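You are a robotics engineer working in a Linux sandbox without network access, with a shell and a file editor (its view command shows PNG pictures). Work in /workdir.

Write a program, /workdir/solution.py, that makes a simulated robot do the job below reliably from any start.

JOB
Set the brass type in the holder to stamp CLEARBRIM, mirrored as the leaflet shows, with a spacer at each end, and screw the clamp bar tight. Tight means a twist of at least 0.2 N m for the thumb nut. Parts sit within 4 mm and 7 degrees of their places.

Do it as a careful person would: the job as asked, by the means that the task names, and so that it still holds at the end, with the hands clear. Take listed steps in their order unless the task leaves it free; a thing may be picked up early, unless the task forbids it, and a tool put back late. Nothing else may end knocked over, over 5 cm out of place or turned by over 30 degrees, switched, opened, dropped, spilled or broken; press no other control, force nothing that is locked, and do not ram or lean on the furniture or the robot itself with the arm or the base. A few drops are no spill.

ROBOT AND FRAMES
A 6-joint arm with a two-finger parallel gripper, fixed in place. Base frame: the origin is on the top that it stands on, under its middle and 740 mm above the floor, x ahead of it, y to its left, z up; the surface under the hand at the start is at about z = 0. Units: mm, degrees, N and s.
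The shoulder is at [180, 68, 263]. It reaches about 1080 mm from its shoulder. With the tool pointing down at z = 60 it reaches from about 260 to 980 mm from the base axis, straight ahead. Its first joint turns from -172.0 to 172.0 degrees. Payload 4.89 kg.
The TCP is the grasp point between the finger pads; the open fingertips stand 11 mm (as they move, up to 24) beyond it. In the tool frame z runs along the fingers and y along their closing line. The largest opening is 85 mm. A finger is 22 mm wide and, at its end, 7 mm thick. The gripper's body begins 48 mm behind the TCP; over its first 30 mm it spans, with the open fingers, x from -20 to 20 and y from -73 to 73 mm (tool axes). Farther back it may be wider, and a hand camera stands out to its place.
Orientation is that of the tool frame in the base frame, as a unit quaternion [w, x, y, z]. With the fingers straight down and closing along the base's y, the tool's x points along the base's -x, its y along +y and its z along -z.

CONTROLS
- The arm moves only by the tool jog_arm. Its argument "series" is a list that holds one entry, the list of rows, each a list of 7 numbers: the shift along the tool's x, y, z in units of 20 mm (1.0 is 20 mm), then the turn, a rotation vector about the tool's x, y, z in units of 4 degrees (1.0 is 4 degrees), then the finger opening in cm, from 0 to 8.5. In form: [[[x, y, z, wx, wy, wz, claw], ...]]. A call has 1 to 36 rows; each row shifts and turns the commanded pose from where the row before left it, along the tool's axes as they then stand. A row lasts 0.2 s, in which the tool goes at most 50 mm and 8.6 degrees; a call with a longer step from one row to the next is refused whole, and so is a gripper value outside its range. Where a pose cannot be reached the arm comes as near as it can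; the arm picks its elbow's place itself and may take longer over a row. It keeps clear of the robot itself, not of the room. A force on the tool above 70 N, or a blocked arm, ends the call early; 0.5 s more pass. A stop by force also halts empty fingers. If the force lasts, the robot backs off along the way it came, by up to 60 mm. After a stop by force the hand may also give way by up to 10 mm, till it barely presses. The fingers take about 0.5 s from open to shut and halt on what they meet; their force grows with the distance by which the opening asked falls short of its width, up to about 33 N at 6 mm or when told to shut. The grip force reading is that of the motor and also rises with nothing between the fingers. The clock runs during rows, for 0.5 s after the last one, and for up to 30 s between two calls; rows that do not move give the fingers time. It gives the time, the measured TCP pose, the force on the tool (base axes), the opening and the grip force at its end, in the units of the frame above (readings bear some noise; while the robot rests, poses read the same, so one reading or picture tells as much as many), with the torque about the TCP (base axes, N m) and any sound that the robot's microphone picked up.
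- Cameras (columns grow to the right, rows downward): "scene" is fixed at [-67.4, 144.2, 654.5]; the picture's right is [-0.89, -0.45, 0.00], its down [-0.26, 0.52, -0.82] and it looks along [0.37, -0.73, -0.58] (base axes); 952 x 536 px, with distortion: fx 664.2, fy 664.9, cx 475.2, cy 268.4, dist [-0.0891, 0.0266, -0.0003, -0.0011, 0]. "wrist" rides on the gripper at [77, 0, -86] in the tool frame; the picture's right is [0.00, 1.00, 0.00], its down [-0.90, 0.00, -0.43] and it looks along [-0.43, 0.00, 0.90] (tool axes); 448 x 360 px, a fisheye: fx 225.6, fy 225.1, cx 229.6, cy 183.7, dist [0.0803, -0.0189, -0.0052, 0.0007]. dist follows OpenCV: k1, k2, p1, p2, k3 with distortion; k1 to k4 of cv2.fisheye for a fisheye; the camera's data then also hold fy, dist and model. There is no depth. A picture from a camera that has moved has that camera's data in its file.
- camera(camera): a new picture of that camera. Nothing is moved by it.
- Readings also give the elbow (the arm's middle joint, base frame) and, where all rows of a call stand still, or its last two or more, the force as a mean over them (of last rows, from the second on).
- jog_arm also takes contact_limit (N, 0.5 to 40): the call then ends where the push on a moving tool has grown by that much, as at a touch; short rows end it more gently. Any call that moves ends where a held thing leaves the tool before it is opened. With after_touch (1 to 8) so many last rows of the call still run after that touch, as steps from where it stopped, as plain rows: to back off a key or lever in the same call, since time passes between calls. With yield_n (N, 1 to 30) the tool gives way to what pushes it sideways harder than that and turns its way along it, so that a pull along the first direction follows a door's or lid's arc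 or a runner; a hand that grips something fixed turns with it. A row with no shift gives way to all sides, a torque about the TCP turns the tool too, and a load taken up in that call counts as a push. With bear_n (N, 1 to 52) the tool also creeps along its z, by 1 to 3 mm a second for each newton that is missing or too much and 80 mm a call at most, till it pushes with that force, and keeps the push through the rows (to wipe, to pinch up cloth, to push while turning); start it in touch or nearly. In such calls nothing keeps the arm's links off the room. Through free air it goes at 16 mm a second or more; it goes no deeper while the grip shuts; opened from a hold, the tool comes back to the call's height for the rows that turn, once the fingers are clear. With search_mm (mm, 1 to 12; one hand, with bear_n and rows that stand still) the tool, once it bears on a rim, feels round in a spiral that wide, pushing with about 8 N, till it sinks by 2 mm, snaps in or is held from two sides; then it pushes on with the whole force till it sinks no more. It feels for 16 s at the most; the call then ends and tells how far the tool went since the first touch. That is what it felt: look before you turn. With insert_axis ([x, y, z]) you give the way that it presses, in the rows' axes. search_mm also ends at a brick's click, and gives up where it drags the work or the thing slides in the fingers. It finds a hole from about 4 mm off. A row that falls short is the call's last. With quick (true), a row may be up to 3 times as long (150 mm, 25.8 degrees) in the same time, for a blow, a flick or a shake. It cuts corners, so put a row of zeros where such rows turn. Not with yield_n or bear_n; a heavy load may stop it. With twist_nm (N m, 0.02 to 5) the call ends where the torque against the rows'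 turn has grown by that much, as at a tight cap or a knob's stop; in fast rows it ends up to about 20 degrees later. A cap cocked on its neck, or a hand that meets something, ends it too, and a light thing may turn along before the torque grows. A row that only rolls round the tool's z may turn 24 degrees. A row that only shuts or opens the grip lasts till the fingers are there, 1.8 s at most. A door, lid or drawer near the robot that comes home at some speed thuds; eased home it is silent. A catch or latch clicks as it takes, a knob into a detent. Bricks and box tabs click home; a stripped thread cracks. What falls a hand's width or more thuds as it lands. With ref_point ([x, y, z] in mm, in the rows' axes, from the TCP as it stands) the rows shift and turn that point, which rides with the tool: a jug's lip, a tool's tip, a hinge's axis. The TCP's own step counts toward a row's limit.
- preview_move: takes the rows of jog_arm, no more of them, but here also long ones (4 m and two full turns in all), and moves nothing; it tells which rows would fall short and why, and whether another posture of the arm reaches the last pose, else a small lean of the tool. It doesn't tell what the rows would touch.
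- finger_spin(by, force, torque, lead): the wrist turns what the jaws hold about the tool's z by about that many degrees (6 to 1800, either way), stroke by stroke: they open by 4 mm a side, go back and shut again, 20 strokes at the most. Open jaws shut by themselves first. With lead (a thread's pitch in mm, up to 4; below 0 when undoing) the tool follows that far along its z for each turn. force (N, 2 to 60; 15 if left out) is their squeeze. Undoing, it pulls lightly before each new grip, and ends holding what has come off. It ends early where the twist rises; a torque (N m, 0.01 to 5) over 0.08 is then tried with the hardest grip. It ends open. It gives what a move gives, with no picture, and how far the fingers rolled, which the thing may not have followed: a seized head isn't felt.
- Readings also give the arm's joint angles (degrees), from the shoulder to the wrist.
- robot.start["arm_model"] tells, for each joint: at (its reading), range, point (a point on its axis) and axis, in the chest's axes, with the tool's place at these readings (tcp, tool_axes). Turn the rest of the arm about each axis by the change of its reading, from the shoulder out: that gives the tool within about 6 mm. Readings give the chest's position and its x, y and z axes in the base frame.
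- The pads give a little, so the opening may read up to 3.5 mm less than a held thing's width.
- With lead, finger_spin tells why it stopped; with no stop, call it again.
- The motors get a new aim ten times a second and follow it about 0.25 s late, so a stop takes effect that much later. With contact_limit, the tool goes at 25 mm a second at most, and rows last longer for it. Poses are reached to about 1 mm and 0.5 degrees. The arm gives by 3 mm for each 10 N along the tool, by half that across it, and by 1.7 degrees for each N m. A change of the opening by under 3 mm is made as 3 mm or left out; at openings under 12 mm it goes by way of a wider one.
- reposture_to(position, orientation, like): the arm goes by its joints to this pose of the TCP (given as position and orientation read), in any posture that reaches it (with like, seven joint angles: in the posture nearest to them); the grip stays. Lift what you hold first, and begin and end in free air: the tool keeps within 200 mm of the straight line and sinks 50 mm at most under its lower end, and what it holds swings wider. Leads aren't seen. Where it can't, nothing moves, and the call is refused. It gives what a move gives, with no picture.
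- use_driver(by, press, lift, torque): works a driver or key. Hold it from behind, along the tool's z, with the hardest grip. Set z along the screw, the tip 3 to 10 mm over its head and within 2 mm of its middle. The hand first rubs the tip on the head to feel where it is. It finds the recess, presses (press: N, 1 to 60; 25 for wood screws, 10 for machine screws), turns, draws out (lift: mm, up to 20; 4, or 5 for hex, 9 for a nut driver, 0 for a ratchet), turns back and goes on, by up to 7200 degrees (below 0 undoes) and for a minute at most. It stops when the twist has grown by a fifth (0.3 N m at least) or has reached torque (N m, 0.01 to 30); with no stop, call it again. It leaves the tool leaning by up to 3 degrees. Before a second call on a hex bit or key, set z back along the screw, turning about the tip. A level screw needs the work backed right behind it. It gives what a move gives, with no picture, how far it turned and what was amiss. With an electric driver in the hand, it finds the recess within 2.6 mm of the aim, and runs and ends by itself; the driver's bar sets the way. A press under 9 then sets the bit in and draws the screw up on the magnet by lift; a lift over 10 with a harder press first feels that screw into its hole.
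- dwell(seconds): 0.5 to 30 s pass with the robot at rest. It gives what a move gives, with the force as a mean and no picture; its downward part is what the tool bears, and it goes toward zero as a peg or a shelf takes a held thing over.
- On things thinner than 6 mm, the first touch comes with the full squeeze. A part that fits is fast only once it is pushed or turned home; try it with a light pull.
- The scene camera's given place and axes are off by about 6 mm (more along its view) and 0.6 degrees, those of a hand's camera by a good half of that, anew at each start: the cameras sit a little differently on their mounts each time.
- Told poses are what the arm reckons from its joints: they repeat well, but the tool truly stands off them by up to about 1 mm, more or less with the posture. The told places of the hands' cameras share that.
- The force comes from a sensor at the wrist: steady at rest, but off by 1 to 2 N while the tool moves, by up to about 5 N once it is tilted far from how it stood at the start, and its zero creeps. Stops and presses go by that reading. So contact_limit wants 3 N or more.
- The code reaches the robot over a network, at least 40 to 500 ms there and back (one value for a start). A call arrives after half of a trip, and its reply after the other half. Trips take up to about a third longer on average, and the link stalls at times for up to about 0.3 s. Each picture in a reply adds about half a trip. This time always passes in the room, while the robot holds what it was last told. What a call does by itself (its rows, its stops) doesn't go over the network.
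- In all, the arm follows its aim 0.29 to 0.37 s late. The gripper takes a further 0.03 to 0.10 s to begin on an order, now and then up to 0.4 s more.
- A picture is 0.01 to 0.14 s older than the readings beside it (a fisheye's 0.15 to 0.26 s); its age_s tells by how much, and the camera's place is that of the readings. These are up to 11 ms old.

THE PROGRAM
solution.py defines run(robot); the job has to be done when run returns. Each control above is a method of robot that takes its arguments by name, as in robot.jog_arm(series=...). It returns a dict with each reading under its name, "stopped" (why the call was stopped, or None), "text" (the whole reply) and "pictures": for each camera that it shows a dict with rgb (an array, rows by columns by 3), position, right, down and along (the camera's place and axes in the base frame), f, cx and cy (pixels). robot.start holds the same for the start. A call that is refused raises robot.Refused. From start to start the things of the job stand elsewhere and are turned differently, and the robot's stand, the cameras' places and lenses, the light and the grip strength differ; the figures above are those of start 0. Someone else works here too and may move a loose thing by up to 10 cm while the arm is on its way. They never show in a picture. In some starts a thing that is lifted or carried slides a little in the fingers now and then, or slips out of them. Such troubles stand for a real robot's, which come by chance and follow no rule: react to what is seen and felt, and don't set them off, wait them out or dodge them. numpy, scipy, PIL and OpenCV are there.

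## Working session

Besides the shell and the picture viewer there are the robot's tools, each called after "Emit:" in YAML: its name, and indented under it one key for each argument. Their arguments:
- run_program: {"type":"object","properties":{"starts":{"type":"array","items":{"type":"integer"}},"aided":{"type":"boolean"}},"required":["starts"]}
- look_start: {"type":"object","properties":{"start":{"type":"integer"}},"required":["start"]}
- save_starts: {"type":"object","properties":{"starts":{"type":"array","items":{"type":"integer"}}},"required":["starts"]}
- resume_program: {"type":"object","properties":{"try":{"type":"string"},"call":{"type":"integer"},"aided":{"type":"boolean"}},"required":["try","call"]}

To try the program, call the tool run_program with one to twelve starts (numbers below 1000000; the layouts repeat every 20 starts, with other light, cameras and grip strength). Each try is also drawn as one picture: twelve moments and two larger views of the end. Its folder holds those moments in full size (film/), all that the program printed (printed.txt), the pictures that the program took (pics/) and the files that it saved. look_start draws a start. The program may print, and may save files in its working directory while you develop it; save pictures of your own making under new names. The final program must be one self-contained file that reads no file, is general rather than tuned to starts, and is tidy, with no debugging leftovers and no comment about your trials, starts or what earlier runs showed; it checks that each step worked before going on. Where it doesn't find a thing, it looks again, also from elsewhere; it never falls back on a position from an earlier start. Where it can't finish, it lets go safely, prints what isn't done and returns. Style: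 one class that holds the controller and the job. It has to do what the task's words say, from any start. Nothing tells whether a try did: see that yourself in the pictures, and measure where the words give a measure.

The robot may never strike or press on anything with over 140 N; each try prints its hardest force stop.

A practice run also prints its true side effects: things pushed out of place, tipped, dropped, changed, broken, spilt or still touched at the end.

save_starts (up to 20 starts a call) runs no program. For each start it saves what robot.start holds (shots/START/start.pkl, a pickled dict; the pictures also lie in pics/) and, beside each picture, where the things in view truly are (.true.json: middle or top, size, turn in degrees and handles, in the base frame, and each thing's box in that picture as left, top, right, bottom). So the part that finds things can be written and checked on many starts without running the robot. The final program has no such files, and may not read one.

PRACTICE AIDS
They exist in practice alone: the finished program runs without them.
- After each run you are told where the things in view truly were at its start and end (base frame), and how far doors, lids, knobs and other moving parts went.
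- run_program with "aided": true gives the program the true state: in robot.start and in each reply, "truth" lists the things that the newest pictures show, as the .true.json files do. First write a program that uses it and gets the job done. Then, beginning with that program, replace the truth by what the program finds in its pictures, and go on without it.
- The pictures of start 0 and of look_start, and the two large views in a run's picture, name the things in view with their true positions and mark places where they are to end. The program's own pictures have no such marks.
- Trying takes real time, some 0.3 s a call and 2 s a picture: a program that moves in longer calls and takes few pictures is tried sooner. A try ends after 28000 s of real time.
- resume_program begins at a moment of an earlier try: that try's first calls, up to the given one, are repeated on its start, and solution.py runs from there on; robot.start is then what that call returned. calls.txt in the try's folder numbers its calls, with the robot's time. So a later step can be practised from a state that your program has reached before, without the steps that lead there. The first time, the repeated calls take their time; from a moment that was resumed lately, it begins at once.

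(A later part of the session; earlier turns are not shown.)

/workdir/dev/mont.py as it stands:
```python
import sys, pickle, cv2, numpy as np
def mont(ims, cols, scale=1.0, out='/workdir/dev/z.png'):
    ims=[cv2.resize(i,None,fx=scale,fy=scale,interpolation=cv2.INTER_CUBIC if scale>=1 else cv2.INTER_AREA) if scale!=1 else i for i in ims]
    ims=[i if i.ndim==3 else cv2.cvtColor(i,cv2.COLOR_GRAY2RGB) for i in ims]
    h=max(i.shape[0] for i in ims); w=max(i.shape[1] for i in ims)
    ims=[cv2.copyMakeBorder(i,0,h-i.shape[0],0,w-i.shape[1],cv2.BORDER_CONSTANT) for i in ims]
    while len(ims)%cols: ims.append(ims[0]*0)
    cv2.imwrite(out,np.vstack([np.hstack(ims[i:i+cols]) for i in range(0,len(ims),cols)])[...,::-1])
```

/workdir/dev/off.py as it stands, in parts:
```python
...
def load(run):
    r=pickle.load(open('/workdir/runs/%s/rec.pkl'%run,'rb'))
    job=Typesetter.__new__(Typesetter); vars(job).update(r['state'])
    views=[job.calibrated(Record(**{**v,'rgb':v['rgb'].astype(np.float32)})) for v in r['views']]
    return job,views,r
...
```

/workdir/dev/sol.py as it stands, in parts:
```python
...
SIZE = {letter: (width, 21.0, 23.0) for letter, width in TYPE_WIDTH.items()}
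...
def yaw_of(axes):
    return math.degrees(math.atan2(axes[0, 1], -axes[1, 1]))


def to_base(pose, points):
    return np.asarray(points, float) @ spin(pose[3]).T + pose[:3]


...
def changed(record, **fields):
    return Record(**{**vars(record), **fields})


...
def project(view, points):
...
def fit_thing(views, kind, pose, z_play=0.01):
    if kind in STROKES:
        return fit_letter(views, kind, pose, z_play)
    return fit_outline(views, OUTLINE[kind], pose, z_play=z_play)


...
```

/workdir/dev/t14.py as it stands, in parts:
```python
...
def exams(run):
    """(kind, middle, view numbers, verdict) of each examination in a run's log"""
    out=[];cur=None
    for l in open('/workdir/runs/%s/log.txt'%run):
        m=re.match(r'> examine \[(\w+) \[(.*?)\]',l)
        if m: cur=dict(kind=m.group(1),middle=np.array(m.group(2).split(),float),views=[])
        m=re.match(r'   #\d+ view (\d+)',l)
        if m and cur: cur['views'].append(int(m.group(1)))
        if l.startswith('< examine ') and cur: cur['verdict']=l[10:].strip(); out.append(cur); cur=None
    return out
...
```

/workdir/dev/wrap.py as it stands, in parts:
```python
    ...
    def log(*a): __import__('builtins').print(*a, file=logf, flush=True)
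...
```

```bash
cd /workdir/dev; cat p4_job.py | tail -n +271
```

```text
            raise RuntimeError(f"the fingers did not close squarely on the {thing.kind}")
        view = self.look()
        pose, score = fit_thing([view], grip.kind, [*grip.pose[:3], yaw_of(view.tool) - grip.turned])
        ahead = unit(np.cross(UP, view.tool[:, 1]))
        squared = np.column_stack([ahead, -view.tool[:, 1], np.cross(view.tool[:, 1], ahead)]) @ spin(-grip.turned)
        hold = view.tip - pose[:3]
        hold -= (hold @ view.tool[:, 1]) * view.tool[:, 1]
        self.held = changed(grip, view=view, pose=pose, score=score, hold=hold @ squared, hand=squared.T @ view.tool)
        self.lost = None
        self.move(self.aim + 6 * UP, stride=3)

    def check_hold(self):
        """Makes sure that the thing in the hand still sits as it was gripped."""
        held = self.held
        pose, score = fit_thing([changed(held.view, rgb=self.look().rgb)], held.kind, held.pose)
        turned = abs(pose[3] - held.pose[3]) * (held.kind != "nut")
        if abs((pose[:3] - held.pose[:3]) @ held.view.tool[:, 0]) > 1.5 or turned > 4 or score < 0.6 * held.score:
            raise RuntimeError(f"the {held.kind} slid in the fingers")

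    def carry(self, pose, height):
        """Takes the thing in the hand to above this pose; gives the height of the tip with the thing set down there."""
        tip = to_base(pose, self.held.hold)
        level = height + self.holder[2] + self.held.hold[2]
        axes = spin(pose[3]) @ self.held.hand
        if self.held.kind == "bar":
            level = max(level + 12, self.aim[2])
            for facing in (self.aim_axes, axes) if np.linalg.norm(turn_between(self.aim_axes, axes)) > 15 else ():
                self.travel([*to_base(self.holder, [0, -130, 0])[:2], level], facing, 25, level)
        self.travel([*tip[:2], level], axes, 25, level)
        return tip[2]

    def release(self):
        span, self.held = self.held.span, None
        self.open_to(span + 6)
        self.move([*self.aim[:2], max(HOVER, self.aim[2] + 25)], stride=15)
        self.open_to(40)

    # ------------------------------------------------------------ the job

    def list_places(self):
        """The places in the leaflet's order: the row from the right, then the bar and the two nuts."""
        places, edge = [], SLOT_END
        for kind in ("spacer", *WORD, "spacer"):
            places.append((kind, [edge - SIZE[kind][0] / 2, SLOT_BACK - SIZE[kind][1] / 2, SLOT_FLOOR]))
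            edge -= SIZE[kind][0]
        places.append(("bar", [0, STUD_Y, PLATE_TOP]))
        places += [("nut", [side * STUD_X, STUD_Y, PLATE_TOP + SIZE["bar"][2]]) for side in (1, -1)]
        self.places = [Record(kind=kind, pose=np.array([*to_base(self.holder, at), self.holder[3]]), filled=False, started=False)
                       for kind, at in places]

    def beside(self, place, step):
        return np.array([*to_base(place.pose, step), place.pose[3]])

    def set_piece(self, place):
        """Brings a type or spacer into the slot from the front and slides it against the back wall and its neighbour."""
        last = place is self.places[len(WORD) + 1]
        self.take(place)
        self.carry(self.beside(place, [-4, -75, 0]), CARRY_LOW if to_local(self.holder, self.aim)[1] < -60 else CARRY)
        self.check_hold()
        floor = self.carry(self.beside(place, [-4, -1.5, 0]), CARRY_LOW)
        self.check_hold()
        if last:
            if not self.feel(self.ahead([7, 0, 0])):
                raise RuntimeError("the last letter was not felt")
            self.move(self.ahead([-1.0, 0, 0]))
        if abs(self.touch_down(floor)) > 2:
            raise RuntimeError(f"the {place.kind} did not reach the slot's floor")
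        self.move(self.ahead([0, 0, 0.6]))
        self.feel(self.ahead([0, 5, 0]))
        self.move(self.ahead([0, -0.6, 0]))
        self.feel(self.ahead([3 if last else 8, 0, 0]))
        self.move(self.ahead([-0.1, 0.7, -0.5]))
        self.release()
        self.confirm(place)

    def sits(self, view, place):
        """Whether the view shows the right thing, the right way round, in this place."""
        pose, score = fit_thing([view], place.kind, place.pose)
        turned = abs(pose[3] - place.pose[3]) * (place.kind != "nut")
        return score > (0.86 if place.kind in STROKES else 0.5) and math.dist(pose[:2], place.pose[:2]) < 2.6 and turned < 4

    def shows(self, place):
        """Checks a place from where the hand is and, failing that, from two other sides."""
        x, y, _ = to_local(self.holder, place.pose[:3])
        for station in (None, (x, y - 15, 100, -90), (x + 30, y + 15, 100, 90)):
            if station:
                self.go_look(*station)
            if self.sits(self.look(), place):
                return True
        return False

    def confirm(self, place):
        place.filled = self.shows(place)
        if not place.filled:
            place.started = False
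            self.lose(place.kind, place.pose, shift=True)
            raise RuntimeError(f"the {place.kind} does not sit in its place")

    def first_amiss(self, places):
        self.go_look(0, -10, 100, -90)
        view = self.look()
        return next((place for place in places if place.filled and not self.sits(view, place) and not self.shows(place)), None)

    def check_row(self, row):
        """Checks the pieces set so far; where one is amiss, it and those left of it come out again."""
        amiss = self.first_amiss(row)
        for place in row[::-1] if amiss else []:
            if place.filled:
                place.filled = False
                self.lose(place.kind, place.pose, shift=True)
                self.retrieve()
            if place is amiss:
                raise RuntimeError(f"the {place.kind} in the row had moved")

    def set_bar(self, place):
        """Lowers the bar onto both studs, as far as the fingers can go beside the type, and lets it slide down."""
        self.take(place)
        self.carry(self.beside(place, [0, -0.5, 0]), CARRY)
        self.check_hold()
        over, deepest = self.aim, self.holder[2] + SLOT_FLOOR + SIZE["M"][2] + 3
        for step in ((0, 0), (0, -0.9), (0.9, -0.3), (-0.9, -0.3), (0, 0.9)):
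            self.move([*(over + spin(self.holder[3]) @ [*step, 0])[:2], self.aim[2]])
            self.touch_down(deepest, 2)
            if self.tip[2] - self.held.hold[2] < self.holder[2] + STUD_TOP - 1.5:
                break
            self.move(self.aim + 3 * UP, stride=3)
        else:
            raise RuntimeError("the bar did not go over the studs")
        self.release()
        self.press_bar(place)
        self.confirm(place)

    def press_bar(self, place):
        """Presses the bar down near each end till both ends are felt to lie on the plate."""
        top, seated = place.pose[2] + SIZE["bar"][2], 0
        self.open_to(14)
        for side in (1, -1) * 4:
            over = to_base(place.pose, [side * 90, -4, HOVER - PLATE_TOP])
            self.travel(over, self.hand_axes(over, self.holder[3] - 90))
            seated = seated + 1 if abs(self.touch_down(top)) < 1.2 else 0
            if seated == 2:
                break
            if not seated:
                self.move([*self.aim[:2], max(top, self.aim[2] - 8)], stride=0.6, touch=12)
        self.move(over)
        self.open_to(40)

    def start_nut(self, place):
        """Puts a nut over the end of its stud and lets go of it."""
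        self.take(place)
        thread = self.carry(place.pose, CARRY) + THREAD
        self.check_hold()
        if self.touch_down(thread) > 2:
            self.accept(self.robot.jog_arm(series=[[[0] * 7] * 5], bear_n=4, search_mm=3))
            self.aim, self.aim_axes = self.tip, self.axes
        if abs(self.tip[2] - thread) > 2:
            raise RuntimeError("the nut did not go onto the stud")
        self.held, place.started = None, True
        self.open_to(36)

    def twist(self, degrees, torque, lead):
        """Turns what stands between the fingers; tells whether the wrist felt that torque."""
        reply = self.accept(self.robot.finger_spin(by=degrees, force=15, torque=torque, lead=lead))
        self.aim, self.aim_axes, self.gap = self.tip, self.axes, 36.0
        return "torque asked" in (reply["stopped"] or "")

    def nut_height(self, place):
        """Feels how far the nut on this stud stands above its seat, and leaves the open fingers round it."""
        self.travel([*place.pose[:2], HOVER + 10], self.hand_axes(place.pose, place.pose[3] + 180))
        self.open_to(14)
        top = place.pose[2] + SIZE["nut"][2]
        higher = self.touch_down(top + THREAD, THREAD + 2.5) + THREAD
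        self.move(self.aim + 4 * UP)
        self.open_to(38)
        if not -2 < higher < THREAD + 2 or self.lower_to(place.pose[2] + higher + 4.5):
            place.started = False
            self.lose("nut", place.pose, shift=True)
            raise RuntimeError("the nut is not on its stud")
        return higher

    def screw_down(self, place):
        """Runs a started nut down its stud till it lies on the bar and bears more than the twist asked for."""
        tight = False
        for spare in (0.05, 0.05, 0.05, 0.05, 0.04, 0.03, 0.02, 0.02, 0.0):
            higher = self.nut_height(place)
            if tight and higher < 1.2:
                break
            tight = self.twist(900.0, TIGHT + spare, 1.0)
        else:
            raise RuntimeError("the nut is not tight")
        self.twist(60.0, TIGHT + 0.1, 1.0)
        self.move([*self.aim[:2], HOVER + 10], stride=15)
        self.confirm(place)

    def advance(self):
        """Does what is left of the job."""
        if not self.places:
            self.find_holder()
            self.calibrate()
            self.list_places()
            self.survey()
        *row, bar, right, left = self.places
        if self.lost:
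            self.retrieve()
        if not bar.filled:
            if row[0].filled:
                self.check_row(row)
            for place in row:
                if not place.filled:
                    self.set_piece(place)
            self.check_row(row)
            self.set_bar(bar)
        for place in (right, left):
            if not place.started:
                self.start_nut(place)
            if not place.filled:
                self.screw_down(place)

    def let_go(self):
        """Sets down what the hand holds and gets the hand free."""
        if self.held and self.accept(self.robot.dwell(seconds=0.6))["finger_gap"] > 8:
            self.move([*self.aim[:2], max(self.aim[2], CARRY + self.held.hold[2])], stride=10)
            self.put_aside()
        if self.held:
            self.lose(self.held.kind, self.tip)
            self.held = None
        if self.gap < 25:
            self.open_to(max(self.reply["finger_gap"] + 6, 25))
        self.move([*self.aim[:2], max(self.aim[2], HOVER)], stride=10)

    def work(self):
        for attempt in range(MISHAPS):
            try:
                if attempt:
                    self.let_go()
                self.advance()
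                break
            except (RuntimeError, self.robot.Refused) as error:
                print(f"Mishap: {error}")
        self.let_go()
        amiss = self.first_amiss(self.places)
        print("amiss", amiss and amiss.kind, [place.kind for place in self.places if not place.filled])


def run(robot):
    Typesetter(robot).work()
```

```bash
cd /workdir; ls runs | tail -8; ls runs/025*; for s in 9; do grep -n '!!' runs/025_start$s/log.txt; done
```

```text
022_start0
022_start9
023_start7
024_start11
024_start9
025_start11
025_start12
025_start9
runs/025_start11:
calls.txt
film
film.png
log.txt
pics
printed.txt
rec.pkl
solution.py
state_1062.pkl
state_1088.pkl
state_1097.pkl
state_1106.pkl
state_1115.pkl
state_1124.pkl
state_1133.pkl
state_1142.pkl
state_1151.pkl
state_1160.pkl
state_1169.pkl
state_1178.pkl
state_1187.pkl
state_1196.pkl
state_1205.pkl
state_1214.pkl
state_1223.pkl
state_1232.pkl
state_1241.pkl
state_186.pkl
state_323.pkl
state_467.pkl
state_645.pkl
state_804.pkl

runs/025_start12:
calls.txt
film
film.png
log.txt
pics
printed.txt
rec.pkl
solution.py
state_1016.pkl
state_1050.pkl
state_1084.pkl
state_1118.pkl
state_122.pkl
state_244.pkl
state_282.pkl
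state_316.pkl
state_350.pkl
state_384.pkl
state_418.pkl
state_452.pkl
state_579.pkl
state_617.pkl
state_651.pkl
state_740.pkl
state_778.pkl
state_812.pkl
state_846.pkl
state_86.pkl
state_880.pkl
state_914.pkl
state_948.pkl
state_982.pkl

runs/025_start9:
calls.txt
film
film.png
log.txt
pics
printed.txt
rec.pkl
solution.py
state_1085.pkl
state_1185.pkl
state_1211.pkl
state_1220.pkl
state_1229.pkl
state_1238.pkl
state_1247.pkl
state_1256.pkl
state_1265.pkl
state_1274.pkl
state_1283.pkl
state_1292.pkl
state_1301.pkl
state_202.pkl
state_255.pkl
state_308.pkl
state_361.pkl
state_414.pkl
state_467.pkl
state_520.pkl
state_661.pkl
state_813.pkl
state_82.pkl
state_974.pkl
129:!! Mishap: the spacer slipped in the fingers
329:!! Mishap: the spacer slid in the fingers
426:!! Mishap: the spacer slid in the fingers
523:!! Mishap: the spacer slid in the fingers
620:!! Mishap: the spacer slid in the fingers
717:!! Mishap: the spacer slid in the fingers
814:!! Mishap: the spacer slid in the fingers
911:!! Mishap: the spacer slid in the fingers
1186:!! Mishap: the E slid in the fingers
1476:!! Mishap: the B slipped in the fingers
1761:!! Mishap: the I slipped in the fingers
1972:!! Mishap: the spacer slid in the fingers
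2154:!! Mishap: the bar slipped in the fingers
2221:!! Mishap: the bar cannot be gripped where it lies
2245:!! Mishap: the bar cannot be gripped where it lies
2269:!! Mishap: the bar cannot be gripped where it lies
2293:!! Mishap: the bar cannot be gripped where it lies
2317:!! Mishap: the bar cannot be gripped where it lies
2341:!! Mishap: the bar cannot be gripped where it lies
2365:!! Mishap: the bar cannot be gripped where it lies
2389:!! Mishap: the bar cannot be gripped where it lies
2413:!! Mishap: the bar cannot be gripped where it lies
2437:!! Mishap: the bar cannot be gripped where it lies
2461:!! Mishap: the bar cannot be gripped where it lies
2471:!! amiss None ['bar', 'nut', 'nut']
```

```bash
cd /workdir; cat dev/off.py dev/ed.py dev/lg.sh; grep -n '!!' runs/025_start11/log.txt;  grep -n '!!' runs/025_start12/log.txt
```

```text
import sys,pickle,json,glob,importlib.util,numpy as np
sys.path.insert(0,'/workdir/dev')
np.set_printoptions(suppress=True,precision=2,linewidth=220)
import sol
from sol import *
from mont import mont
def load(run):
    r=pickle.load(open('/workdir/runs/%s/rec.pkl'%run,'rb'))
    job=Typesetter.__new__(Typesetter); vars(job).update(r['state'])
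    views=[job.calibrated(Record(**{**v,'rgb':v['rgb'].astype(np.float32)})) for v in r['views']]
    return job,views,r
def truth(start):
    out={}
    for cam in ('scene','wrist'):
        for t in json.load(open('/workdir/shots/%d/pics/000_%s.true.json'%(start%20,cam)))['things']:
            n=t['name']; k={'end spacer':'spacer','thumb nut':'nut','clamp bar':'bar'}.get(n, n[7].upper() if n.startswith('letter') else None)
            if k and 'centre' in t: out[(k,tuple(t['centre']))]=Record(kind=k,pose=np.array([*t['centre'][:2],0,t['yaw']]))
    return list(out.values())
def recal(run):
    job,views,r=load(run)
    raw=[Record(**{**v,'rgb':v['rgb'].astype(np.float32)}) for v in r['views']]
    job.mount=np.zeros(6); job.holder=job.holder+[4,-4,0,0.7]
    sc=job.fit_mount(raw[2:8])
    return job,[job.calibrated(v) for v in raw],sc
def edit(path, *pairs):
    s=open('/workdir/dev/'+path).read()
    for a,b in pairs:
        assert s.count(a)==1, (path, a, s.count(a))
        s=s.replace(a,b)
    open('/workdir/dev/'+path,'w').write(s)
#!/bin/bash
# lg.sh run [pattern]
grep -v '^   #' /workdir/runs/$1/log.txt | grep -v '^> \(find\|choose\|slid\|look_at\|grasp\|carry\|release\|touch\|fit_m\|take\)' | grep -v '^< \(find \|carry\|release\|take\|set_\)' | cut -c1-${2:-170}
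273:!! Mishap: the spacer slipped in the fingers
494:!! Mishap: the spacer slid in the fingers
772:!! Mishap: the E slipped in the fingers
1068:!! Mishap: the A slipped in the fingers
1351:!! Mishap: the B slipped in the fingers
1827:!! Mishap: the bar slipped in the fingers
1894:!! Mishap: the bar cannot be gripped where it lies
1918:!! Mishap: the bar cannot be gripped where it lies
1942:!! Mishap: the bar cannot be gripped where it lies
1966:!! Mishap: the bar cannot be gripped where it lies
1990:!! Mishap: the bar cannot be gripped where it lies
2014:!! Mishap: the bar cannot be gripped where it lies
2038:!! Mishap: the bar cannot be gripped where it lies
2062:!! Mishap: the bar cannot be gripped where it lies
2086:!! Mishap: the bar cannot be gripped where it lies
2110:!! Mishap: the bar cannot be gripped where it lies
2134:!! Mishap: the bar cannot be gripped where it lies
2158:!! Mishap: the bar cannot be gripped where it lies
2182:!! Mishap: the bar cannot be gripped where it lies
2206:!! Mishap: the bar cannot be gripped where it lies
2230:!! Mishap: the bar cannot be gripped where it lies
2254:!! Mishap: the bar cannot be gripped where it lies
2278:!! Mishap: the bar cannot be gripped where it lies
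2302:!! Mishap: the bar cannot be gripped where it lies
2312:!! amiss None ['bar', 'nut', 'nut']
137:!! Mishap: the spacer slipped in the fingers
192:!! Mishap: the spacer cannot be gripped where it lies
363:!! Mishap: the missing spacer was not found
432:!! Mishap: the spacer cannot be gripped where it lies
483:!! Mishap: the spacer cannot be gripped where it lies
534:!! Mishap: the spacer cannot be gripped where it lies
585:!! Mishap: the spacer cannot be gripped where it lies
636:!! Mishap: the spacer cannot be gripped where it lies
687:!! Mishap: the spacer cannot be gripped where it lies
863:!! Mishap: the missing spacer was not found
932:!! Mishap: the spacer cannot be gripped where it lies
983:!! Mishap: the spacer cannot be gripped where it lies
1117:!! Mishap: the missing spacer was not found
1186:!! Mishap: the spacer cannot be gripped where it lies
1237:!! Mishap: the spacer cannot be gripped where it lies
1288:!! Mishap: the spacer cannot be gripped where it lies
1339:!! Mishap: the spacer cannot be gripped where it lies
1390:!! Mishap: the spacer cannot be gripped where it lies
1441:!! Mishap: the spacer cannot be gripped where it lies
1492:!! Mishap: the spacer cannot be gripped where it lies
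1543:!! Mishap: the spacer cannot be gripped where it lies
1594:!! Mishap: the spacer cannot be gripped where it lies
1645:!! Mishap: the spacer cannot be gripped where it lies
1696:!! Mishap: the spacer cannot be gripped where it lies
1707:!! amiss None ['spacer', 'C', 'L', 'E', 'A', 'R', 'B', 'R', 'I', 'M', 'spacer', 'bar', 'nut', 'nut']
```

```bash
cd /workdir; sed -n 225,430p runs/025_start9/log.txt | cut -c1-210
```

```text
> lift [<spacer [511.73 -73.44   9.75] up [0. 0. 1.]>] 
> choose_roll [<spacer [511.73 -73.44   9.75] up [0. 0. 1.]>] 
   #144 preview every row is in reach
< choose_roll <spacer [512.83 -71.77   4.8 ] -123.46 0 0.00 28 [-2.    0.    4.55] -6.53> 
   #145 jog_arm t=229 [513.3, -72.0, 89.2] F [-0.2, 0.4, 0.3] Tz 0.01 gap 40.0  
   #146 jog_arm t=231 [513.2, -71.7, 89.0] F [-0.2, 0.3, 0.4] Tz 0.01 gap 28.0  
   #147 jog_arm{'contact_limit': 5} t=236 [512.9, -71.8, 27.6] F [0.0, 0.4, 0.5] Tz 0.01 gap 28.0  
   #148 jog_arm t=237 [513.0, -71.8, 27.7] F [0.3, 0.2, 0.4] Tz 0.01 gap 16.0  
   #149 jog_arm t=238 [513.0, -71.5, 34.0] F [-0.3, -0.1, 0.0] Tz 0.0 gap 16.0  
   #150 jog_arm t=239 [512.8, -71.6, 89.2] F [0.3, 0.1, -0.2] Tz -0.01 gap 16.0  
< lift None 
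> put_aside [] 
   #151 preview every row is in reach
> carry [[490.12 -50.69   0.6  110.25] 46.00] 
   #152 jog_arm t=244 [490.4, -52.3, 74.7] F [0.0, 0.1, 0.4] Tz 0.01 gap 16.0  
< carry 5.15 
> touch_down [5.15 8] 
   #153 jog_arm{'contact_limit': 5} t=247 [490.9, -52.7, 31.0] F [-0.1, 0.1, 0.4] Tz 0.01 gap 16.0  
   #154 jog_arm{'contact_limit': 3} t=250 [490.9, -52.5, 27.8] F [0.0, 0.1, 0.9] Tz 0.01 gap 16.0 stopped in row 8: the force on the tool changed by as much as was aske {'stopped in row 8': "the force on the to
   #155 jog_arm{'contact_limit': 3} t=251 [490.9, -52.6, 27.8] F [-0.3, -0.1, 0.9] Tz 0.02 gap 16.0 stopped in row 3: the force on the tool changed by as much as was aske {'stopped in row 3': "the force on the 
< touch_down -1.35 
> release [] 
   #156 jog_arm t=252 [490.9, -52.5, 27.8] F [-0.2, 0.1, 0.4] Tz 0.02 gap 21.6  
   #157 jog_arm t=254 [490.5, -52.2, 79.2] F [-0.4, 0.4, 0.0] Tz 0.0 gap 21.6  
   #158 jog_arm t=255 [490.6, -52.3, 79.2] F [-0.3, 0.1, 0.0] Tz 0.0 gap 39.5  
< release None 
> lose [spacer [490.12 -50.69   0.6 ]] 
< lose None 
< put_aside None 
> hunt [spacer [490.12 -50.69   0.6 ]] 
   #159 jog_arm t=256 [490.6, -52.3, 79.2] F [-0.2, 0.2, 0.2] Tz 0.0 gap 39.5  
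   #160 preview every row is in reach
   #161 jog_arm t=257 [491.0, -52.4, 154.8] F [0.1, 0.2, 0.3] Tz -0.01 gap 39.5  
   #162 jog_arm t=258 [490.1, -98.0, 154.6] F [-0.4, 0.4, 0.4] Tz 0.0 gap 39.5  
   #163 view 37
> candidates [V spacer] 
< candidates [[ 821.26 -292.87   10.1 ] [489.37 -50.39  10.1 ] [489.15 -49.64  11.1 ]] 
> examine [spacer [489.37 -50.39  10.1 ]] 
> views_round [[489.37 -50.39  10.1 ] 66] 
   #164 preview every row is in reach
   #165 jog_arm t=264 [383.7, -117.3, 89.8] F [0.1, 0.1, 0.6] Tz 0.01 gap 39.5  
   #166 view 38
   #167 preview every row is in reach
   #168 jog_arm t=267 [593.9, -117.4, 89.8] F [-0.1, 0.3, 0.5] Tz 0.0 gap 39.5  
   #169 view 39
   #170 preview every row is in reach
   #171 jog_arm t=269 [462.2, -172.3, 89.6] F [0.0, 0.5, -0.2] Tz 0.0 gap 39.5  
   #172 view 40
   #173 preview every row is in reach
   #174 jog_arm t=272 [610.3, -24.4, 90.4] F [-0.5, -0.1, 0.2] Tz 0.01 gap 39.5  
   #175 view 41
   #176 preview every row is in reach
   #177 jog_arm t=275 [555.7, -155.5, 90.5] F [0.1, 0.9, 0.2] Tz 0.0 gap 39.5  
   #178 view 42
   #179 preview every row is in reach
   #180 jog_arm t=277 [555.6, 55.0, 90.2] F [0.0, 0.1, 0.0] Tz 0.01 gap 39.5  
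   #181 view 43
   #182 preview every row is in reach
   #183 jog_arm t=279 [611.2, -78.3, 90.3] F [-0.4, 0.5, 0.1] Tz 0.01 gap 39.5  
   #184 view 44
   #185 preview every row is in reach
   #186 jog_arm t=282 [462.3, 72.0, 90.7] F [0.2, -0.1, 0.1] Tz 0.01 gap 39.5  
   #187 view 45
< views_round [V V V V V V V V] 
< examine <spacer [490.06 -50.42   9.79] up [0. 0. 1.]> 
< hunt <spacer [490.06 -50.42   9.79] up [0. 0. 1.]> 
< retrieve None 
> find [spacer [512.16 -73.26   0.6  146.57]] 
< find <spacer [490.09 -50.53   0.6  200.25] 0.81> 
> choose_grip [<spacer [490.09 -50.53   0.6  200.25] 0.81> [ 463.52 -190.31   18.4   180.04]] 
   #188 preview every row is in reach
< choose_grip <spacer [490.09 -50.53   0.6  380.25] 180 [486.34 -51.91  12.1 ] 5.84> 
   #189 jog_arm t=300 [462.8, 71.5, 90.6] F [0.0, 0.1, 0.3] Tz 0.01 gap 39.5  
   #190 jog_arm t=302 [486.6, -50.3, 78.8] F [-0.1, 0.3, 0.4] Tz 0.01 gap 39.5  
> look_at [<spacer [490.09 -50.53   0.6  200.25] 0.81>] 
   #191 view 46
< look_at None 
> find [spacer [490.09 -50.53   0.6  200.25]] 
< find <spacer [ 490.3   -50.28    0.6  -159.63] 0.86> 
> choose_grip [<spacer [ 490.3   -50.28    0.6  -159.63] 0.86> [ 463.52 -190.31   18.4   180.04]] 
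   #192 preview every row is in reach
< choose_grip <spacer [490.3  -50.28   0.6   20.37] 180 [486.55 -51.68  12.1 ] 5.75> 
> grasp [<spacer [ 490.3   -50.28    0.6  -159.63] 0.86> <spacer [490.3  -50.28   0.6   20.37] 180 [486.55 -51.68  12.1 ] 5.75> [486.55 -51.68  55.  ]] 
   #193 jog_arm t=305 [486.7, -50.3, 78.7] F [-0.1, 0.3, 0.5] Tz 0.01 gap 27.7  
> lose [spacer [ 490.3   -50.28    0.6  -159.63]] {'shift': True}
< lose None 
   #194 jog_arm{'contact_limit': 5} t=309 [486.6, -50.8, 35.3] F [-0.1, 0.2, 0.6] Tz 0.02 gap 27.7  
   #195 jog_arm t=310 [486.5, -50.8, 35.5] F [-0.2, 0.1, 0.9] Tz 0.02 gap 21.3  
   #196 view 47
   #197 jog_arm t=312 [486.3, -51.0, 40.8] F [-0.4, 0.5, -0.1] Tz 0.0 gap 21.3  
< grasp None [-4.67  0.   10.9 ]
< take None 
> carry [[ 467.47 -115.31   18.4   180.04] 31.00] 
   #198 jog_arm t=313 [486.4, -50.7, 66.3] F [-0.2, 0.1, -0.1] Tz 0.0 gap 21.3  
   #199 jog_arm t=319 [472.2, -115.2, 65.9] F [0.0, 0.3, -0.3] Tz 0.01 gap 21.3  
< carry 29.30 
> check_hold [] 
   #200 view 48
< check_hold None 
> carry [[ 467.52 -188.81   18.4   180.04] 31.00] 
   #201 jog_arm t=320 [471.1, -189.1, 66.3] F [-0.1, 0.5, 0.0] Tz 0.0 gap 21.3  
< carry 29.30 
> check_hold [] 
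   #202 view 49
!! Mishap: the spacer slid in the fingers
> let_go [] 
   #203 dwell{'seconds': 0.6} t=322 [471.2, -188.7, 66.3] F [-0.1, 0.4, 0.0] Tz 0.01 gap 21.3  
   #204 jog_arm t=323 [471.5, -188.7, 80.5] F [0.0, 0.1, -0.6] Tz 0.0 gap 21.3  
> put_aside [] 
   #205 preview every row is in reach
> carry [[460.12 -50.71   0.6  -71.63] 46.00] 
   #206 jog_arm t=328 [459.0, -46.7, 81.3] F [-0.1, -0.1, 0.0] Tz 0.01 gap 21.3  
< carry 11.50 
> touch_down [11.50 8] 
   #207 jog_arm{'contact_limit': 5} t=331 [459.6, -47.1, 37.5] F [-0.2, 0.3, 0.2] Tz 0.02 gap 21.3  
   #208 jog_arm{'contact_limit': 3} t=333 [459.7, -47.1, 35.6] F [-0.1, 0.2, 0.5] Tz 0.01 gap 21.3 stopped in row 6: the force on the tool changed by as much as was aske {'stopped in row 6': "the force on the t
   #209 jog_arm{'contact_limit': 3} t=334 [459.7, -47.1, 35.6] F [0.0, 0.3, 0.9] Tz 0.01 gap 21.3 stopped in row 3: the force on the tool changed by as much as was aske {'stopped in row 3': "the force on the to
< touch_down 0.11 
> release [] 
   #210 jog_arm t=336 [459.7, -47.1, 35.5] F [0.1, 0.2, 0.3] Tz 0.01 gap 26.9  
   #211 jog_arm t=337 [459.3, -46.8, 78.8] F [0.0, 0.1, 0.0] Tz 0.0 gap 27.2  
   #212 jog_arm t=338 [459.4, -46.9, 78.7] F [0.2, 0.2, 0.3] Tz 0.0 gap 40.0  
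< release None 
> lose [spacer [460.12 -50.71   0.6 ]] 
< lose None 
< put_aside None 
   #213 jog_arm t=339 [459.4, -46.9, 78.7] F [-0.1, 0.4, -0.2] Tz 0.01 gap 40.0  
< let_go None 
> advance [] 
> retrieve [] 
> hunt [spacer [460.12 -50.71   0.6 ]] 
   #214 jog_arm t=340 [459.4, -46.9, 78.7] F [0.2, 0.1, 0.1] Tz 0.01 gap 40.0  
   #215 preview every row is in reach
   #216 jog_arm t=341 [459.7, -47.4, 154.4] F [0.2, 0.3, 0.0] Tz 0.01 gap 40.0  
   #217 jog_arm t=343 [460.3, -98.4, 154.1] F [0.3, 0.4, 0.1] Tz 0.01 gap 40.0  
   #218 view 50
> candidates [V spacer] 
< candidates [[ 821.26 -292.87   10.1 ] [460.51 -51.    10.1 ] [461.08 -50.65  11.1 ]] 
> examine [spacer [460.51 -51.    10.1 ]] 
> views_round [[460.51 -51.    10.1 ] 66] 
   #219 preview every row is in reach
   #220 jog_arm t=348 [355.6, -117.7, 90.3] F [0.3, 0.1, 0.4] Tz 0.02 gap 40.0  
   #221 view 51
   #222 preview every row is in reach
   #223 jog_arm t=351 [564.9, -117.3, 89.9] F [-0.2, 0.1, 0.4] Tz 0.0 gap 40.0  
   #224 view 52
   #225 preview every row is in reach
   #226 jog_arm t=353 [433.7, -173.1, 90.2] F [0.3, 0.5, 0.3] Tz 0.02 gap 40.0  
   #227 view 53
   #228 preview every row is in reach
   #229 jog_arm t=355 [582.4, -23.7, 90.0] F [-0.3, 0.2, 0.1] Tz 0.01 gap 40.0  
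   #230 view 54
   #231 preview every row is in reach
   #232 jog_arm t=358 [527.2, -156.4, 90.0] F [-0.2, 0.5, 0.3] Tz 0.0 gap 40.0  
   #233 view 55
   #234 preview every row is in reach
   #235 jog_arm t=360 [527.8, 54.2, 90.3] F [-0.4, 0.1, 0.0] Tz 0.02 gap 40.0  
   #236 view 56
   #237 preview every row is in reach
   #238 jog_arm t=362 [581.8, -78.5, 89.8] F [0.0, 0.2, 0.2] Tz 0.01 gap 40.0  
   #239 view 57
   #240 preview every row is in reach
   #241 jog_arm t=365 [433.8, 70.3, 89.8] F [0.0, 0.1, 0.2] Tz 0.01 gap 40.0  
   #242 view 58
< views_round [V V V V V V V V] 
< examine <spacer [460.84 -50.89   9.7 ] up [0. 0. 1.]> 
< hunt <spacer [460.84 -50.89   9.7 ] up [0. 0. 1.]> 
< retrieve None 
> set_piece [<spacer [ 463.52 -190.31   18.4   180.04]>] 
> take [<spacer [ 463.52 -190.31   18.4   180.04]>] 
> find [spacer [ 463.52 -190.31   18.4   180.04]] 
< find <spacer [460.72 -50.88   0.6  -71.44] 0.83> 
> choose_grip [<spacer [460.72 -50.88   0.6  -71.44] 0.83> [ 463.52 -190.31   18.4   180.04]] 
   #243 preview every row is in reach
< choose_grip <spacer [460.72 -50.88   0.6  -71.44] 0 [459.45 -47.09  12.1 ] 6.55> 
   #244 jog_arm t=384 [434.1, 70.0, 89.8] F [0.1, 0.4, -0.2] Tz -0.01 gap 40.0  
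   #245 jog_arm t=386 [459.7, -47.1, 78.5] F [0.0, 0.8, 0.0] Tz 0.01 gap 40.0  
> look_at [<spacer [460.72 -50.88   0.6  -71.44] 0.83>] 
   #246 view 59
< look_at None 
> find [spacer [460.72 -50.88   0.6  -71.44]] 
< find <spacer [461.1  -51.44   0.6  -72.28]> 
> choose_grip [<spacer [461.1  -51.44   0.6  -72.28]> [ 463.52 -190.31   18.4   180.04]] 
   #247 preview every row is in reach
< choose_grip <spacer [461.1  -51.44   0.6  107.72] 180 [462.31 -55.25  12.1 ] 5.75> 
> grasp [<spacer [461.1  -51.44   0.6  -72.28]> <spacer [461.1  -51.44   0.6  107.72] 180 [462.31 -55.25  12.1 ] 5.75> [462.31 -55.25  55.  ]] 
   #248 jog_arm t=389 [462.7, -55.4, 78.8] F [-0.4, 0.7, 0.5] Tz 0.0 gap 28.0  
> lose [spacer [461.1  -51.44   0.6  -72.28]] {'shift': True}
< lose None 
   #249 jog_arm{'contact_limit': 5} t=393 [462.2, -55.1, 35.5] F [-0.1, 0.5, 0.6] Tz 0.02 gap 28.0  
   #250 jog_arm t=394 [462.2, -55.1, 35.5] F [0.0, 0.5, 0.6] Tz 0.02 gap 21.3  
   #251 view 60
   #252 jog_arm t=396 [462.5, -55.2, 41.6] F [-0.2, 0.2, -0.4] Tz 0.0 gap 21.3  
< grasp None [-3.49  0.   10.81]
< take None 
> carry [[ 467.47 -115.31   18.4   180.04] 31.00] 
   #253 jog_arm t=396 [462.2, -54.8, 66.1] F [0.0, 0.4, -0.3] Tz -0.01 gap 21.3  
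   #254 jog_arm t=404 [471.4, -116.4, 66.2] F [-0.1, 0.6, 0.0] Tz 0.0 gap 21.3  
< carry 29.21 
> check_hold [] 
   #255 view 61
!! Mishap: the spacer slid in the fingers
> let_go [] 
   #256 dwell{'seconds': 0.6} t=406 [471.4, -116.3, 66.2] F [-0.1, 0.6, 0.1] Tz 0.0 gap 21.3  
   #257 jog_arm t=407 [471.2, -116.1, 80.6] F [0.0, 0.2, -0.2] Tz -0.01 gap 21.3  
> put_aside [] 
```

```bash
cd /workdir/dev; cat mont.py; cat > t16.py <<'E'
from off import *
import re
run=sys.argv[1]
job,views,r=load(run)
L=open('/workdir/runs/%s/log.txt'%run).read().split('\n')
pairs=[];g=None;kind=None
for i,l in enumerate(L):
    if l.startswith('> grasp'):
        kind=l.split('<')[1].split()[0]
        m=re.findall(r'<(\w+) \[([^\]]*)\] (\d+) \[',l)[0]; pose=np.array(m[1].split(),float); turned=int(m[2])
        for k in range(i,i+12):
            if ' view ' in L[k]: g=int(L[k].split()[-1]); break
    if l.startswith('> check_hold'):
        for k in range(i,i+12):
            if ' view ' in L[k]: pairs.append((kind,g,int(L[k].split()[-1]),pose,turned,'slid' in L[k+1])); break
            if '!!' in L[k]: break
ims=[]
for kind,g,c,pose,turned,bad in pairs:
    v=views[g]
    p,s=fit_thing([v],kind,[*pose[:3],yaw_of(v.tool)-turned])
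    p2,s2=fit_thing([changed(v,rgb=views[c].rgb)],kind,p)
    print(kind,g,c,'%.2f %.2f'%(s,s2),(p2[:3]-p[:3])@v.tool,'%.1f'%(p2[3]-p[3]),'BAD' if bad else '')
    if bad:
        px=project(v,to_base(p,[0,0,SIZE[kind][2]])).astype(int)
        for w in (v,views[c]):
            ims.append(cv2.resize(w.rgb[max(px[1]-50,0):px[1]+50,px[0]-50:px[0]+50].astype(np.uint8),(300,300),interpolation=cv2.INTER_CUBIC))
while len(ims)%6: ims.append(np.zeros((300,300,3),np.uint8))
if ims: cv2.imwrite('z.png',np.vstack([np.hstack(ims[i:i+6]) for i in range(0,len(ims),6)])[...,::-1])
E
python3 t16.py 025_start9
```

```text
import sys, pickle, cv2, numpy as np
def mont(ims, cols, scale=1.0, out='/workdir/dev/z.png'):
    ims=[cv2.resize(i,None,fx=scale,fy=scale,interpolation=cv2.INTER_CUBIC if scale>=1 else cv2.INTER_AREA) if scale!=1 else i for i in ims]
    ims=[i if i.ndim==3 else cv2.cvtColor(i,cv2.COLOR_GRAY2RGB) for i in ims]
    h=max(i.shape[0] for i in ims); w=max(i.shape[1] for i in ims)
    ims=[cv2.copyMakeBorder(i,0,h-i.shape[0],0,w-i.shape[1],cv2.BORDER_CONSTANT) for i in ims]
    while len(ims)%cols: ims.append(ims[0]*0)
    cv2.imwrite(out,np.vstack([np.hstack(ims[i:i+cols]) for i in range(0,len(ims),cols)])[...,::-1])
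spacer 47 48 0.50 0.50 [-0.05 -0.14 -0.  ] 0.9 
spacer 47 49 0.50 0.50 [ 0.49 -0.3  -0.  ] -4.2 BAD
spacer 60 61 0.60 0.50 [-1.64 -0.27 -0.01] 0.4 BAD
spacer 72 73 1.00 0.50 [-1.35 -0.17 -0.  ] 0.6 BAD
spacer 84 85 0.75 0.50 [-1.5  -0.13 -0.01] 1.4 BAD
spacer 96 97 0.55 0.50 [-1.67 -0.3   0.  ] -0.4 BAD
spacer 108 109 0.85 0.50 [-1.39 -0.13  0.  ] 1.2 BAD
spacer 120 121 0.95 0.50 [-1.42 -0.13  0.  ] 0.9 BAD
spacer 132 133 0.55 0.50 [-1.46 -0.3   0.  ] -0.4 
spacer 132 134 0.55 0.50 [-1.43 -0.28  0.  ] -0.1 
C 137 138 0.76 0.90 [-0.2   0.15  0.  ] -3.7 
C 137 139 0.76 0.95 [-0.22 -0.06  0.  ] 2.0 
L 142 143 0.54 0.67 [ 0.23  0.68 -0.  ] 0.6 
L 142 144 0.54 0.92 [-0.02  4.66 -0.01] 3.0 
E 147 148 0.45 0.90 [-0.73  0.17  0.  ] -4.4 BAD
E 160 161 0.78 0.92 [-0.59 -0.07  0.  ] 1.2 
E 160 162 0.78 0.86 [-0.69 -0.16  0.  ] 2.5 
A 165 166 0.96 0.90 [0.01 0.12 0.  ] 1.1 
A 165 167 0.96 0.92 [-0.2  -0.04  0.  ] 2.1 
R 170 171 0.97 0.97 [0.06 0.02 0.  ] 0.6 
R 170 172 0.97 0.95 [0.05 0.05 0.  ] 0.2 
B 196 197 0.91 0.96 [ 0.   -0.03  0.  ] 0.0 
B 196 198 0.91 0.95 [-0.   -0.02  0.  ] 0.2 
R 201 202 0.93 0.98 [-0.01 -0.09 -0.  ] 1.1 
R 201 203 0.93 0.96 [-0.01 -0.07 -0.  ] 0.9 
I 218 219 0.97 0.93 [ 0.09 -0.04 -0.  ] 0.4 
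I 218 220 0.97 0.94 [ 0.02 -0.4  -0.  ] 0.8 
M 223 224 0.97 0.98 [-0.04 -0.04 -0.  ] -1.1 
M 223 225 0.97 0.97 [-0.05  0.01 -0.  ] -1.2 
spacer 228 229 0.43 1.00 [ 0.37 -0.01 -0.  ] 5.1 BAD
spacer 241 242 0.65 1.00 [0.63 0.1  0.  ] 2.0 
spacer 241 243 0.65 1.00 [0.8  0.03 0.  ] 2.4 
```

View /workdir/dev/z.png

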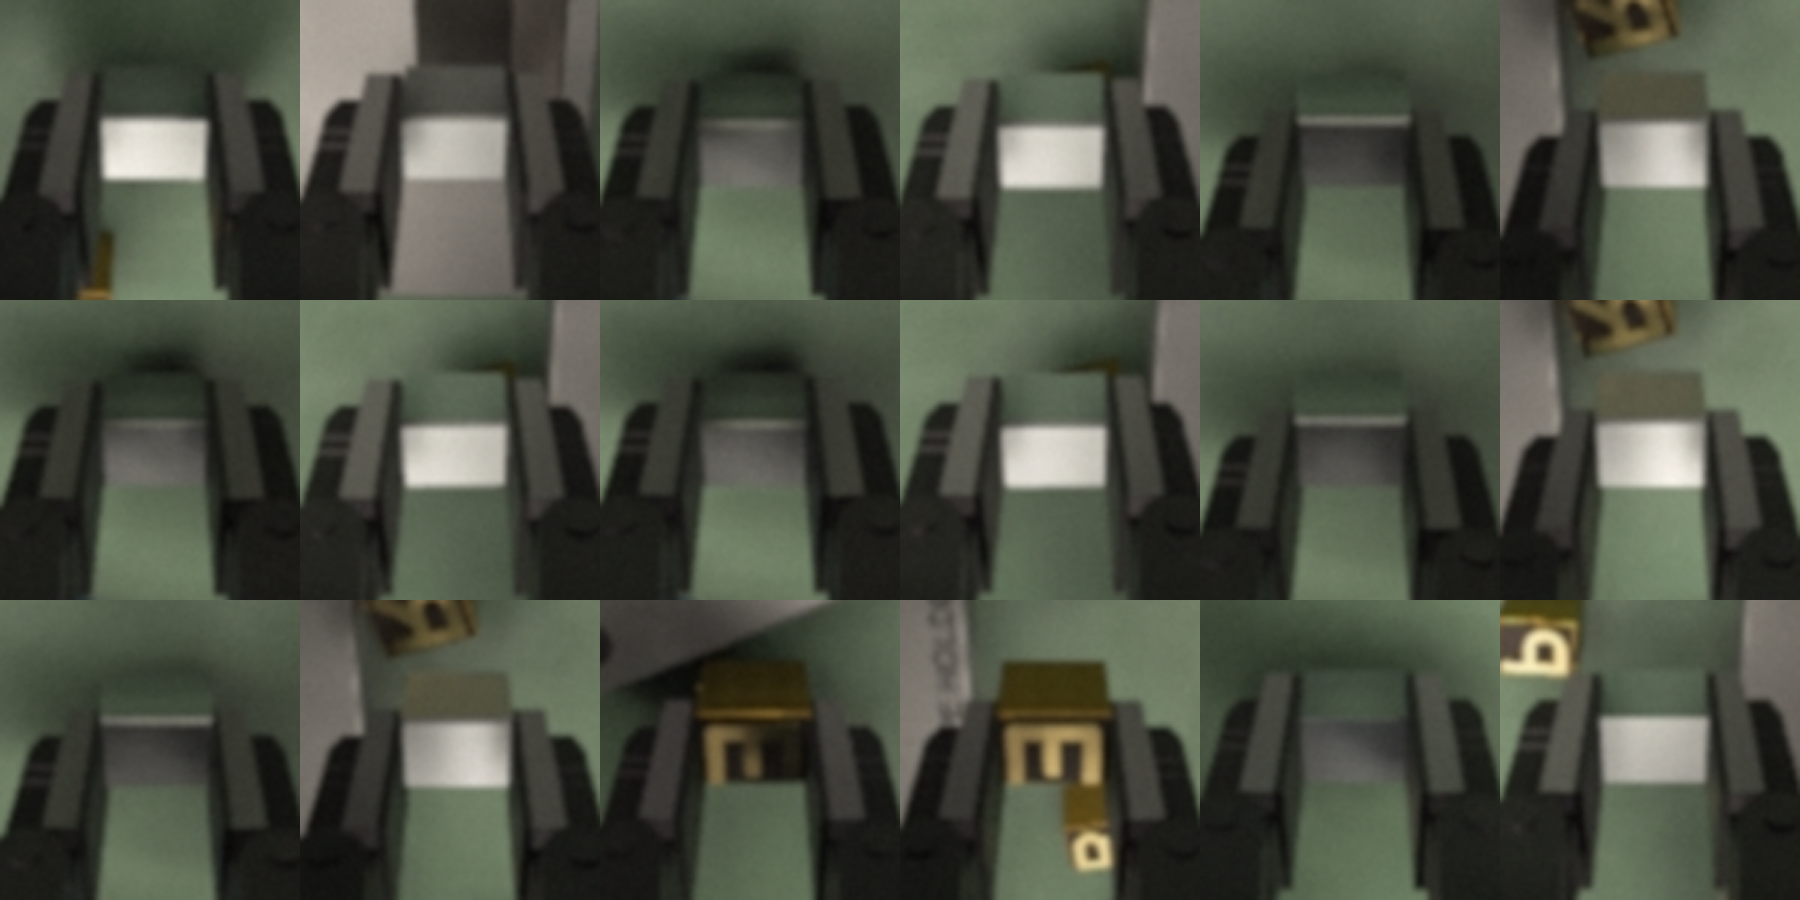

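```bash
cd /workdir/runs; ls | tr '\n' ' '; echo; grep -l 'slid ' */printed.txt; grep -h 'slid' */log.txt | sort | uniq -c | sort -rn | head -20
```

```text
002_start5 003_start5 004_start5 005_start5 006_start5 007_start5 008_start5 009_start0 009_start14 009_start15 009_start23 009_start4 009_start6 010_start14 010_start15 010_start23 010_start4 010_start6 010_start8 011_start6 012_start6 012_start8 013_start8 014_start8 015_start8 016_start8 017_start8 018_start0 018_start1 018_start2 018_start3 018_start5 018_start6 019_start0 020_start10 020_start11 020_start12 020_start13 020_start7 020_start9 021_start12 022_start0 022_start9 023_start7 024_start11 024_start9 025_start11 025_start12 025_start9 
015_start8/printed.txt
018_start0/printed.txt
018_start1/printed.txt
018_start3/printed.txt
018_start5/printed.txt
020_start10/printed.txt
020_start12/printed.txt
022_start9/printed.txt
024_start9/printed.txt
025_start11/printed.txt
025_start9/printed.txt
    162 > slid [] 
     11 !! the spacer slid in the fingers; trying again
      9 !! Mishap: the spacer slid in the fingers
      4 !! Mishap: the L slid in the fingers
      2 RuntimeError: the spacer slid in the fingers
      2 !! Mishap: the E slid in the fingers
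      2     raise RuntimeError(f"the {place.kind} slid in the fingers")
      1 RuntimeError: the bar slid in the fingers
      1 < slid True  [[-12.24   0.15  -0.     0.58] 0.50 0.85]
      1 < slid True  [[-1.54 -0.6  -0.   -0.5 ] 0.85 0.97]
      1 < slid True  [[-0.56 -2.74 -0.   -1.23] 0.86 1.00]
      1 < slid True  [[-0.04 -1.35 -0.    0.17] 0.95 1.00]
      1 < slid True  [[ 6.8   0.86 -0.   -0.11] 0.62 0.64]
      1 < slid True  [[ 2.68  1.51  0.   -1.63] 0.69 1.00]
      1 < slid True  [[ 1.04 -0.08  0.   -0.01] 0.71 0.69]
      1 < slid True  [[ 0.24  0.62 -0.    4.11] 0.94 0.87]
      1 < slid True  [[ -2.22  -0.89   0.   -15.1 ] 0.26 0.25]
      1 < slid True  [[ -0.73 -51.93   0.    -0.99] 0.00 0.70]
      1 < slid True  [[ -0.32 -20.4    0.    -0.79] 0.00 1.00]
      1 < slid True  [[  1.32 -39.57   0.    -0.63] 0.00 1.00]
```

```bash
cd /workdir/dev; cat > t17.py <<'E'
import pickle,glob,numpy as np,cv2
from mont import mont
out=[]
for f in sorted(glob.glob('/workdir/runs/0[12]*/rec.pkl')):
    try: r=pickle.load(open(f,'rb'))
    except Exception as e: continue
    V=r['views']; g=None
    for i,v in enumerate(V):
        gap=v.get('gap',85)
        if 19<gap<27.5:
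            if g is None or abs(V[g]['gap']-gap)>0.6 or g_last!=i-1: g=i
            else:
                a,b=V[g]['rgb'],v['rgb']
                out.append((f.split('/')[3],g,i,gap,a[160:290,170:290].copy(),b[160:290,170:290].copy()))
            g_last=i
print(len(out))
res=[]
for run,g,i,gap,a,b in out:
    def prof(im):
        l=np.log(im[:,48:72].astype(float)+8); d=np.linalg.norm(l[2:]-l[:-2],axis=-1); d=d/(d+0.25); return d[25:110]
    A,B=prof(a),prof(b)
    sc=[np.corrcoef(A[12:-12].ravel(),B[12+k:len(B)-12+k].ravel())[0,1] for k in range(-12,13)]
    k=int(np.argmax(sc))-12
    res.append((max(sc)-sc[12],k,max(sc),run,g,i,gap,a,b))
res.sort(key=lambda t:-t[0])
for t in res[:24]: print('%.2f'%t[0],t[1],'%.2f'%t[2],*t[3:7])
mont([im for t in res[:24] for im in t[7:]],8,1.9)
E
python3 t17.py
```

```text
238
0.72 -4 0.76 020_start10 78 79 24.0
0.44 -2 0.52 018_start5 67 68 21.1
0.41 -3 0.72 020_start12 26 27 21.2
0.21 -1 0.84 018_start3 64 65 21.2
0.15 -12 0.30 025_start11 62 63 21.1
0.12 -12 0.24 018_start1 86 87 26.0
0.09 9 0.67 018_start1 73 74 21.1
0.08 -11 0.76 015_start8 64 65 26.0
0.07 -10 0.59 020_start10 74 75 25.9
0.07 -1 0.47 020_start9 58 59 21.3
0.06 6 0.54 018_start3 76 77 26.0
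0.06 -5 0.15 016_start8 18 19 26.0
0.05 -8 0.64 020_start9 63 64 26.0
0.04 -11 0.34 020_start7 63 64 26.1
0.04 7 0.04 020_start7 66 67 26.1
0.04 -12 0.09 018_start0 78 79 26.1
0.04 -1 0.54 025_start9 241 243 21.3
0.02 -1 0.35 025_start9 228 229 21.3
0.02 11 0.70 020_start9 50 51 21.3
0.02 -1 0.66 024_start9 28 30 21.3
0.01 -1 0.65 025_start9 241 242 21.3
0.00 0 0.94 015_start8 20 21 21.2
0.00 0 0.76 015_start8 24 25 21.2
0.00 0 0.86 015_start8 28 29 21.2
```

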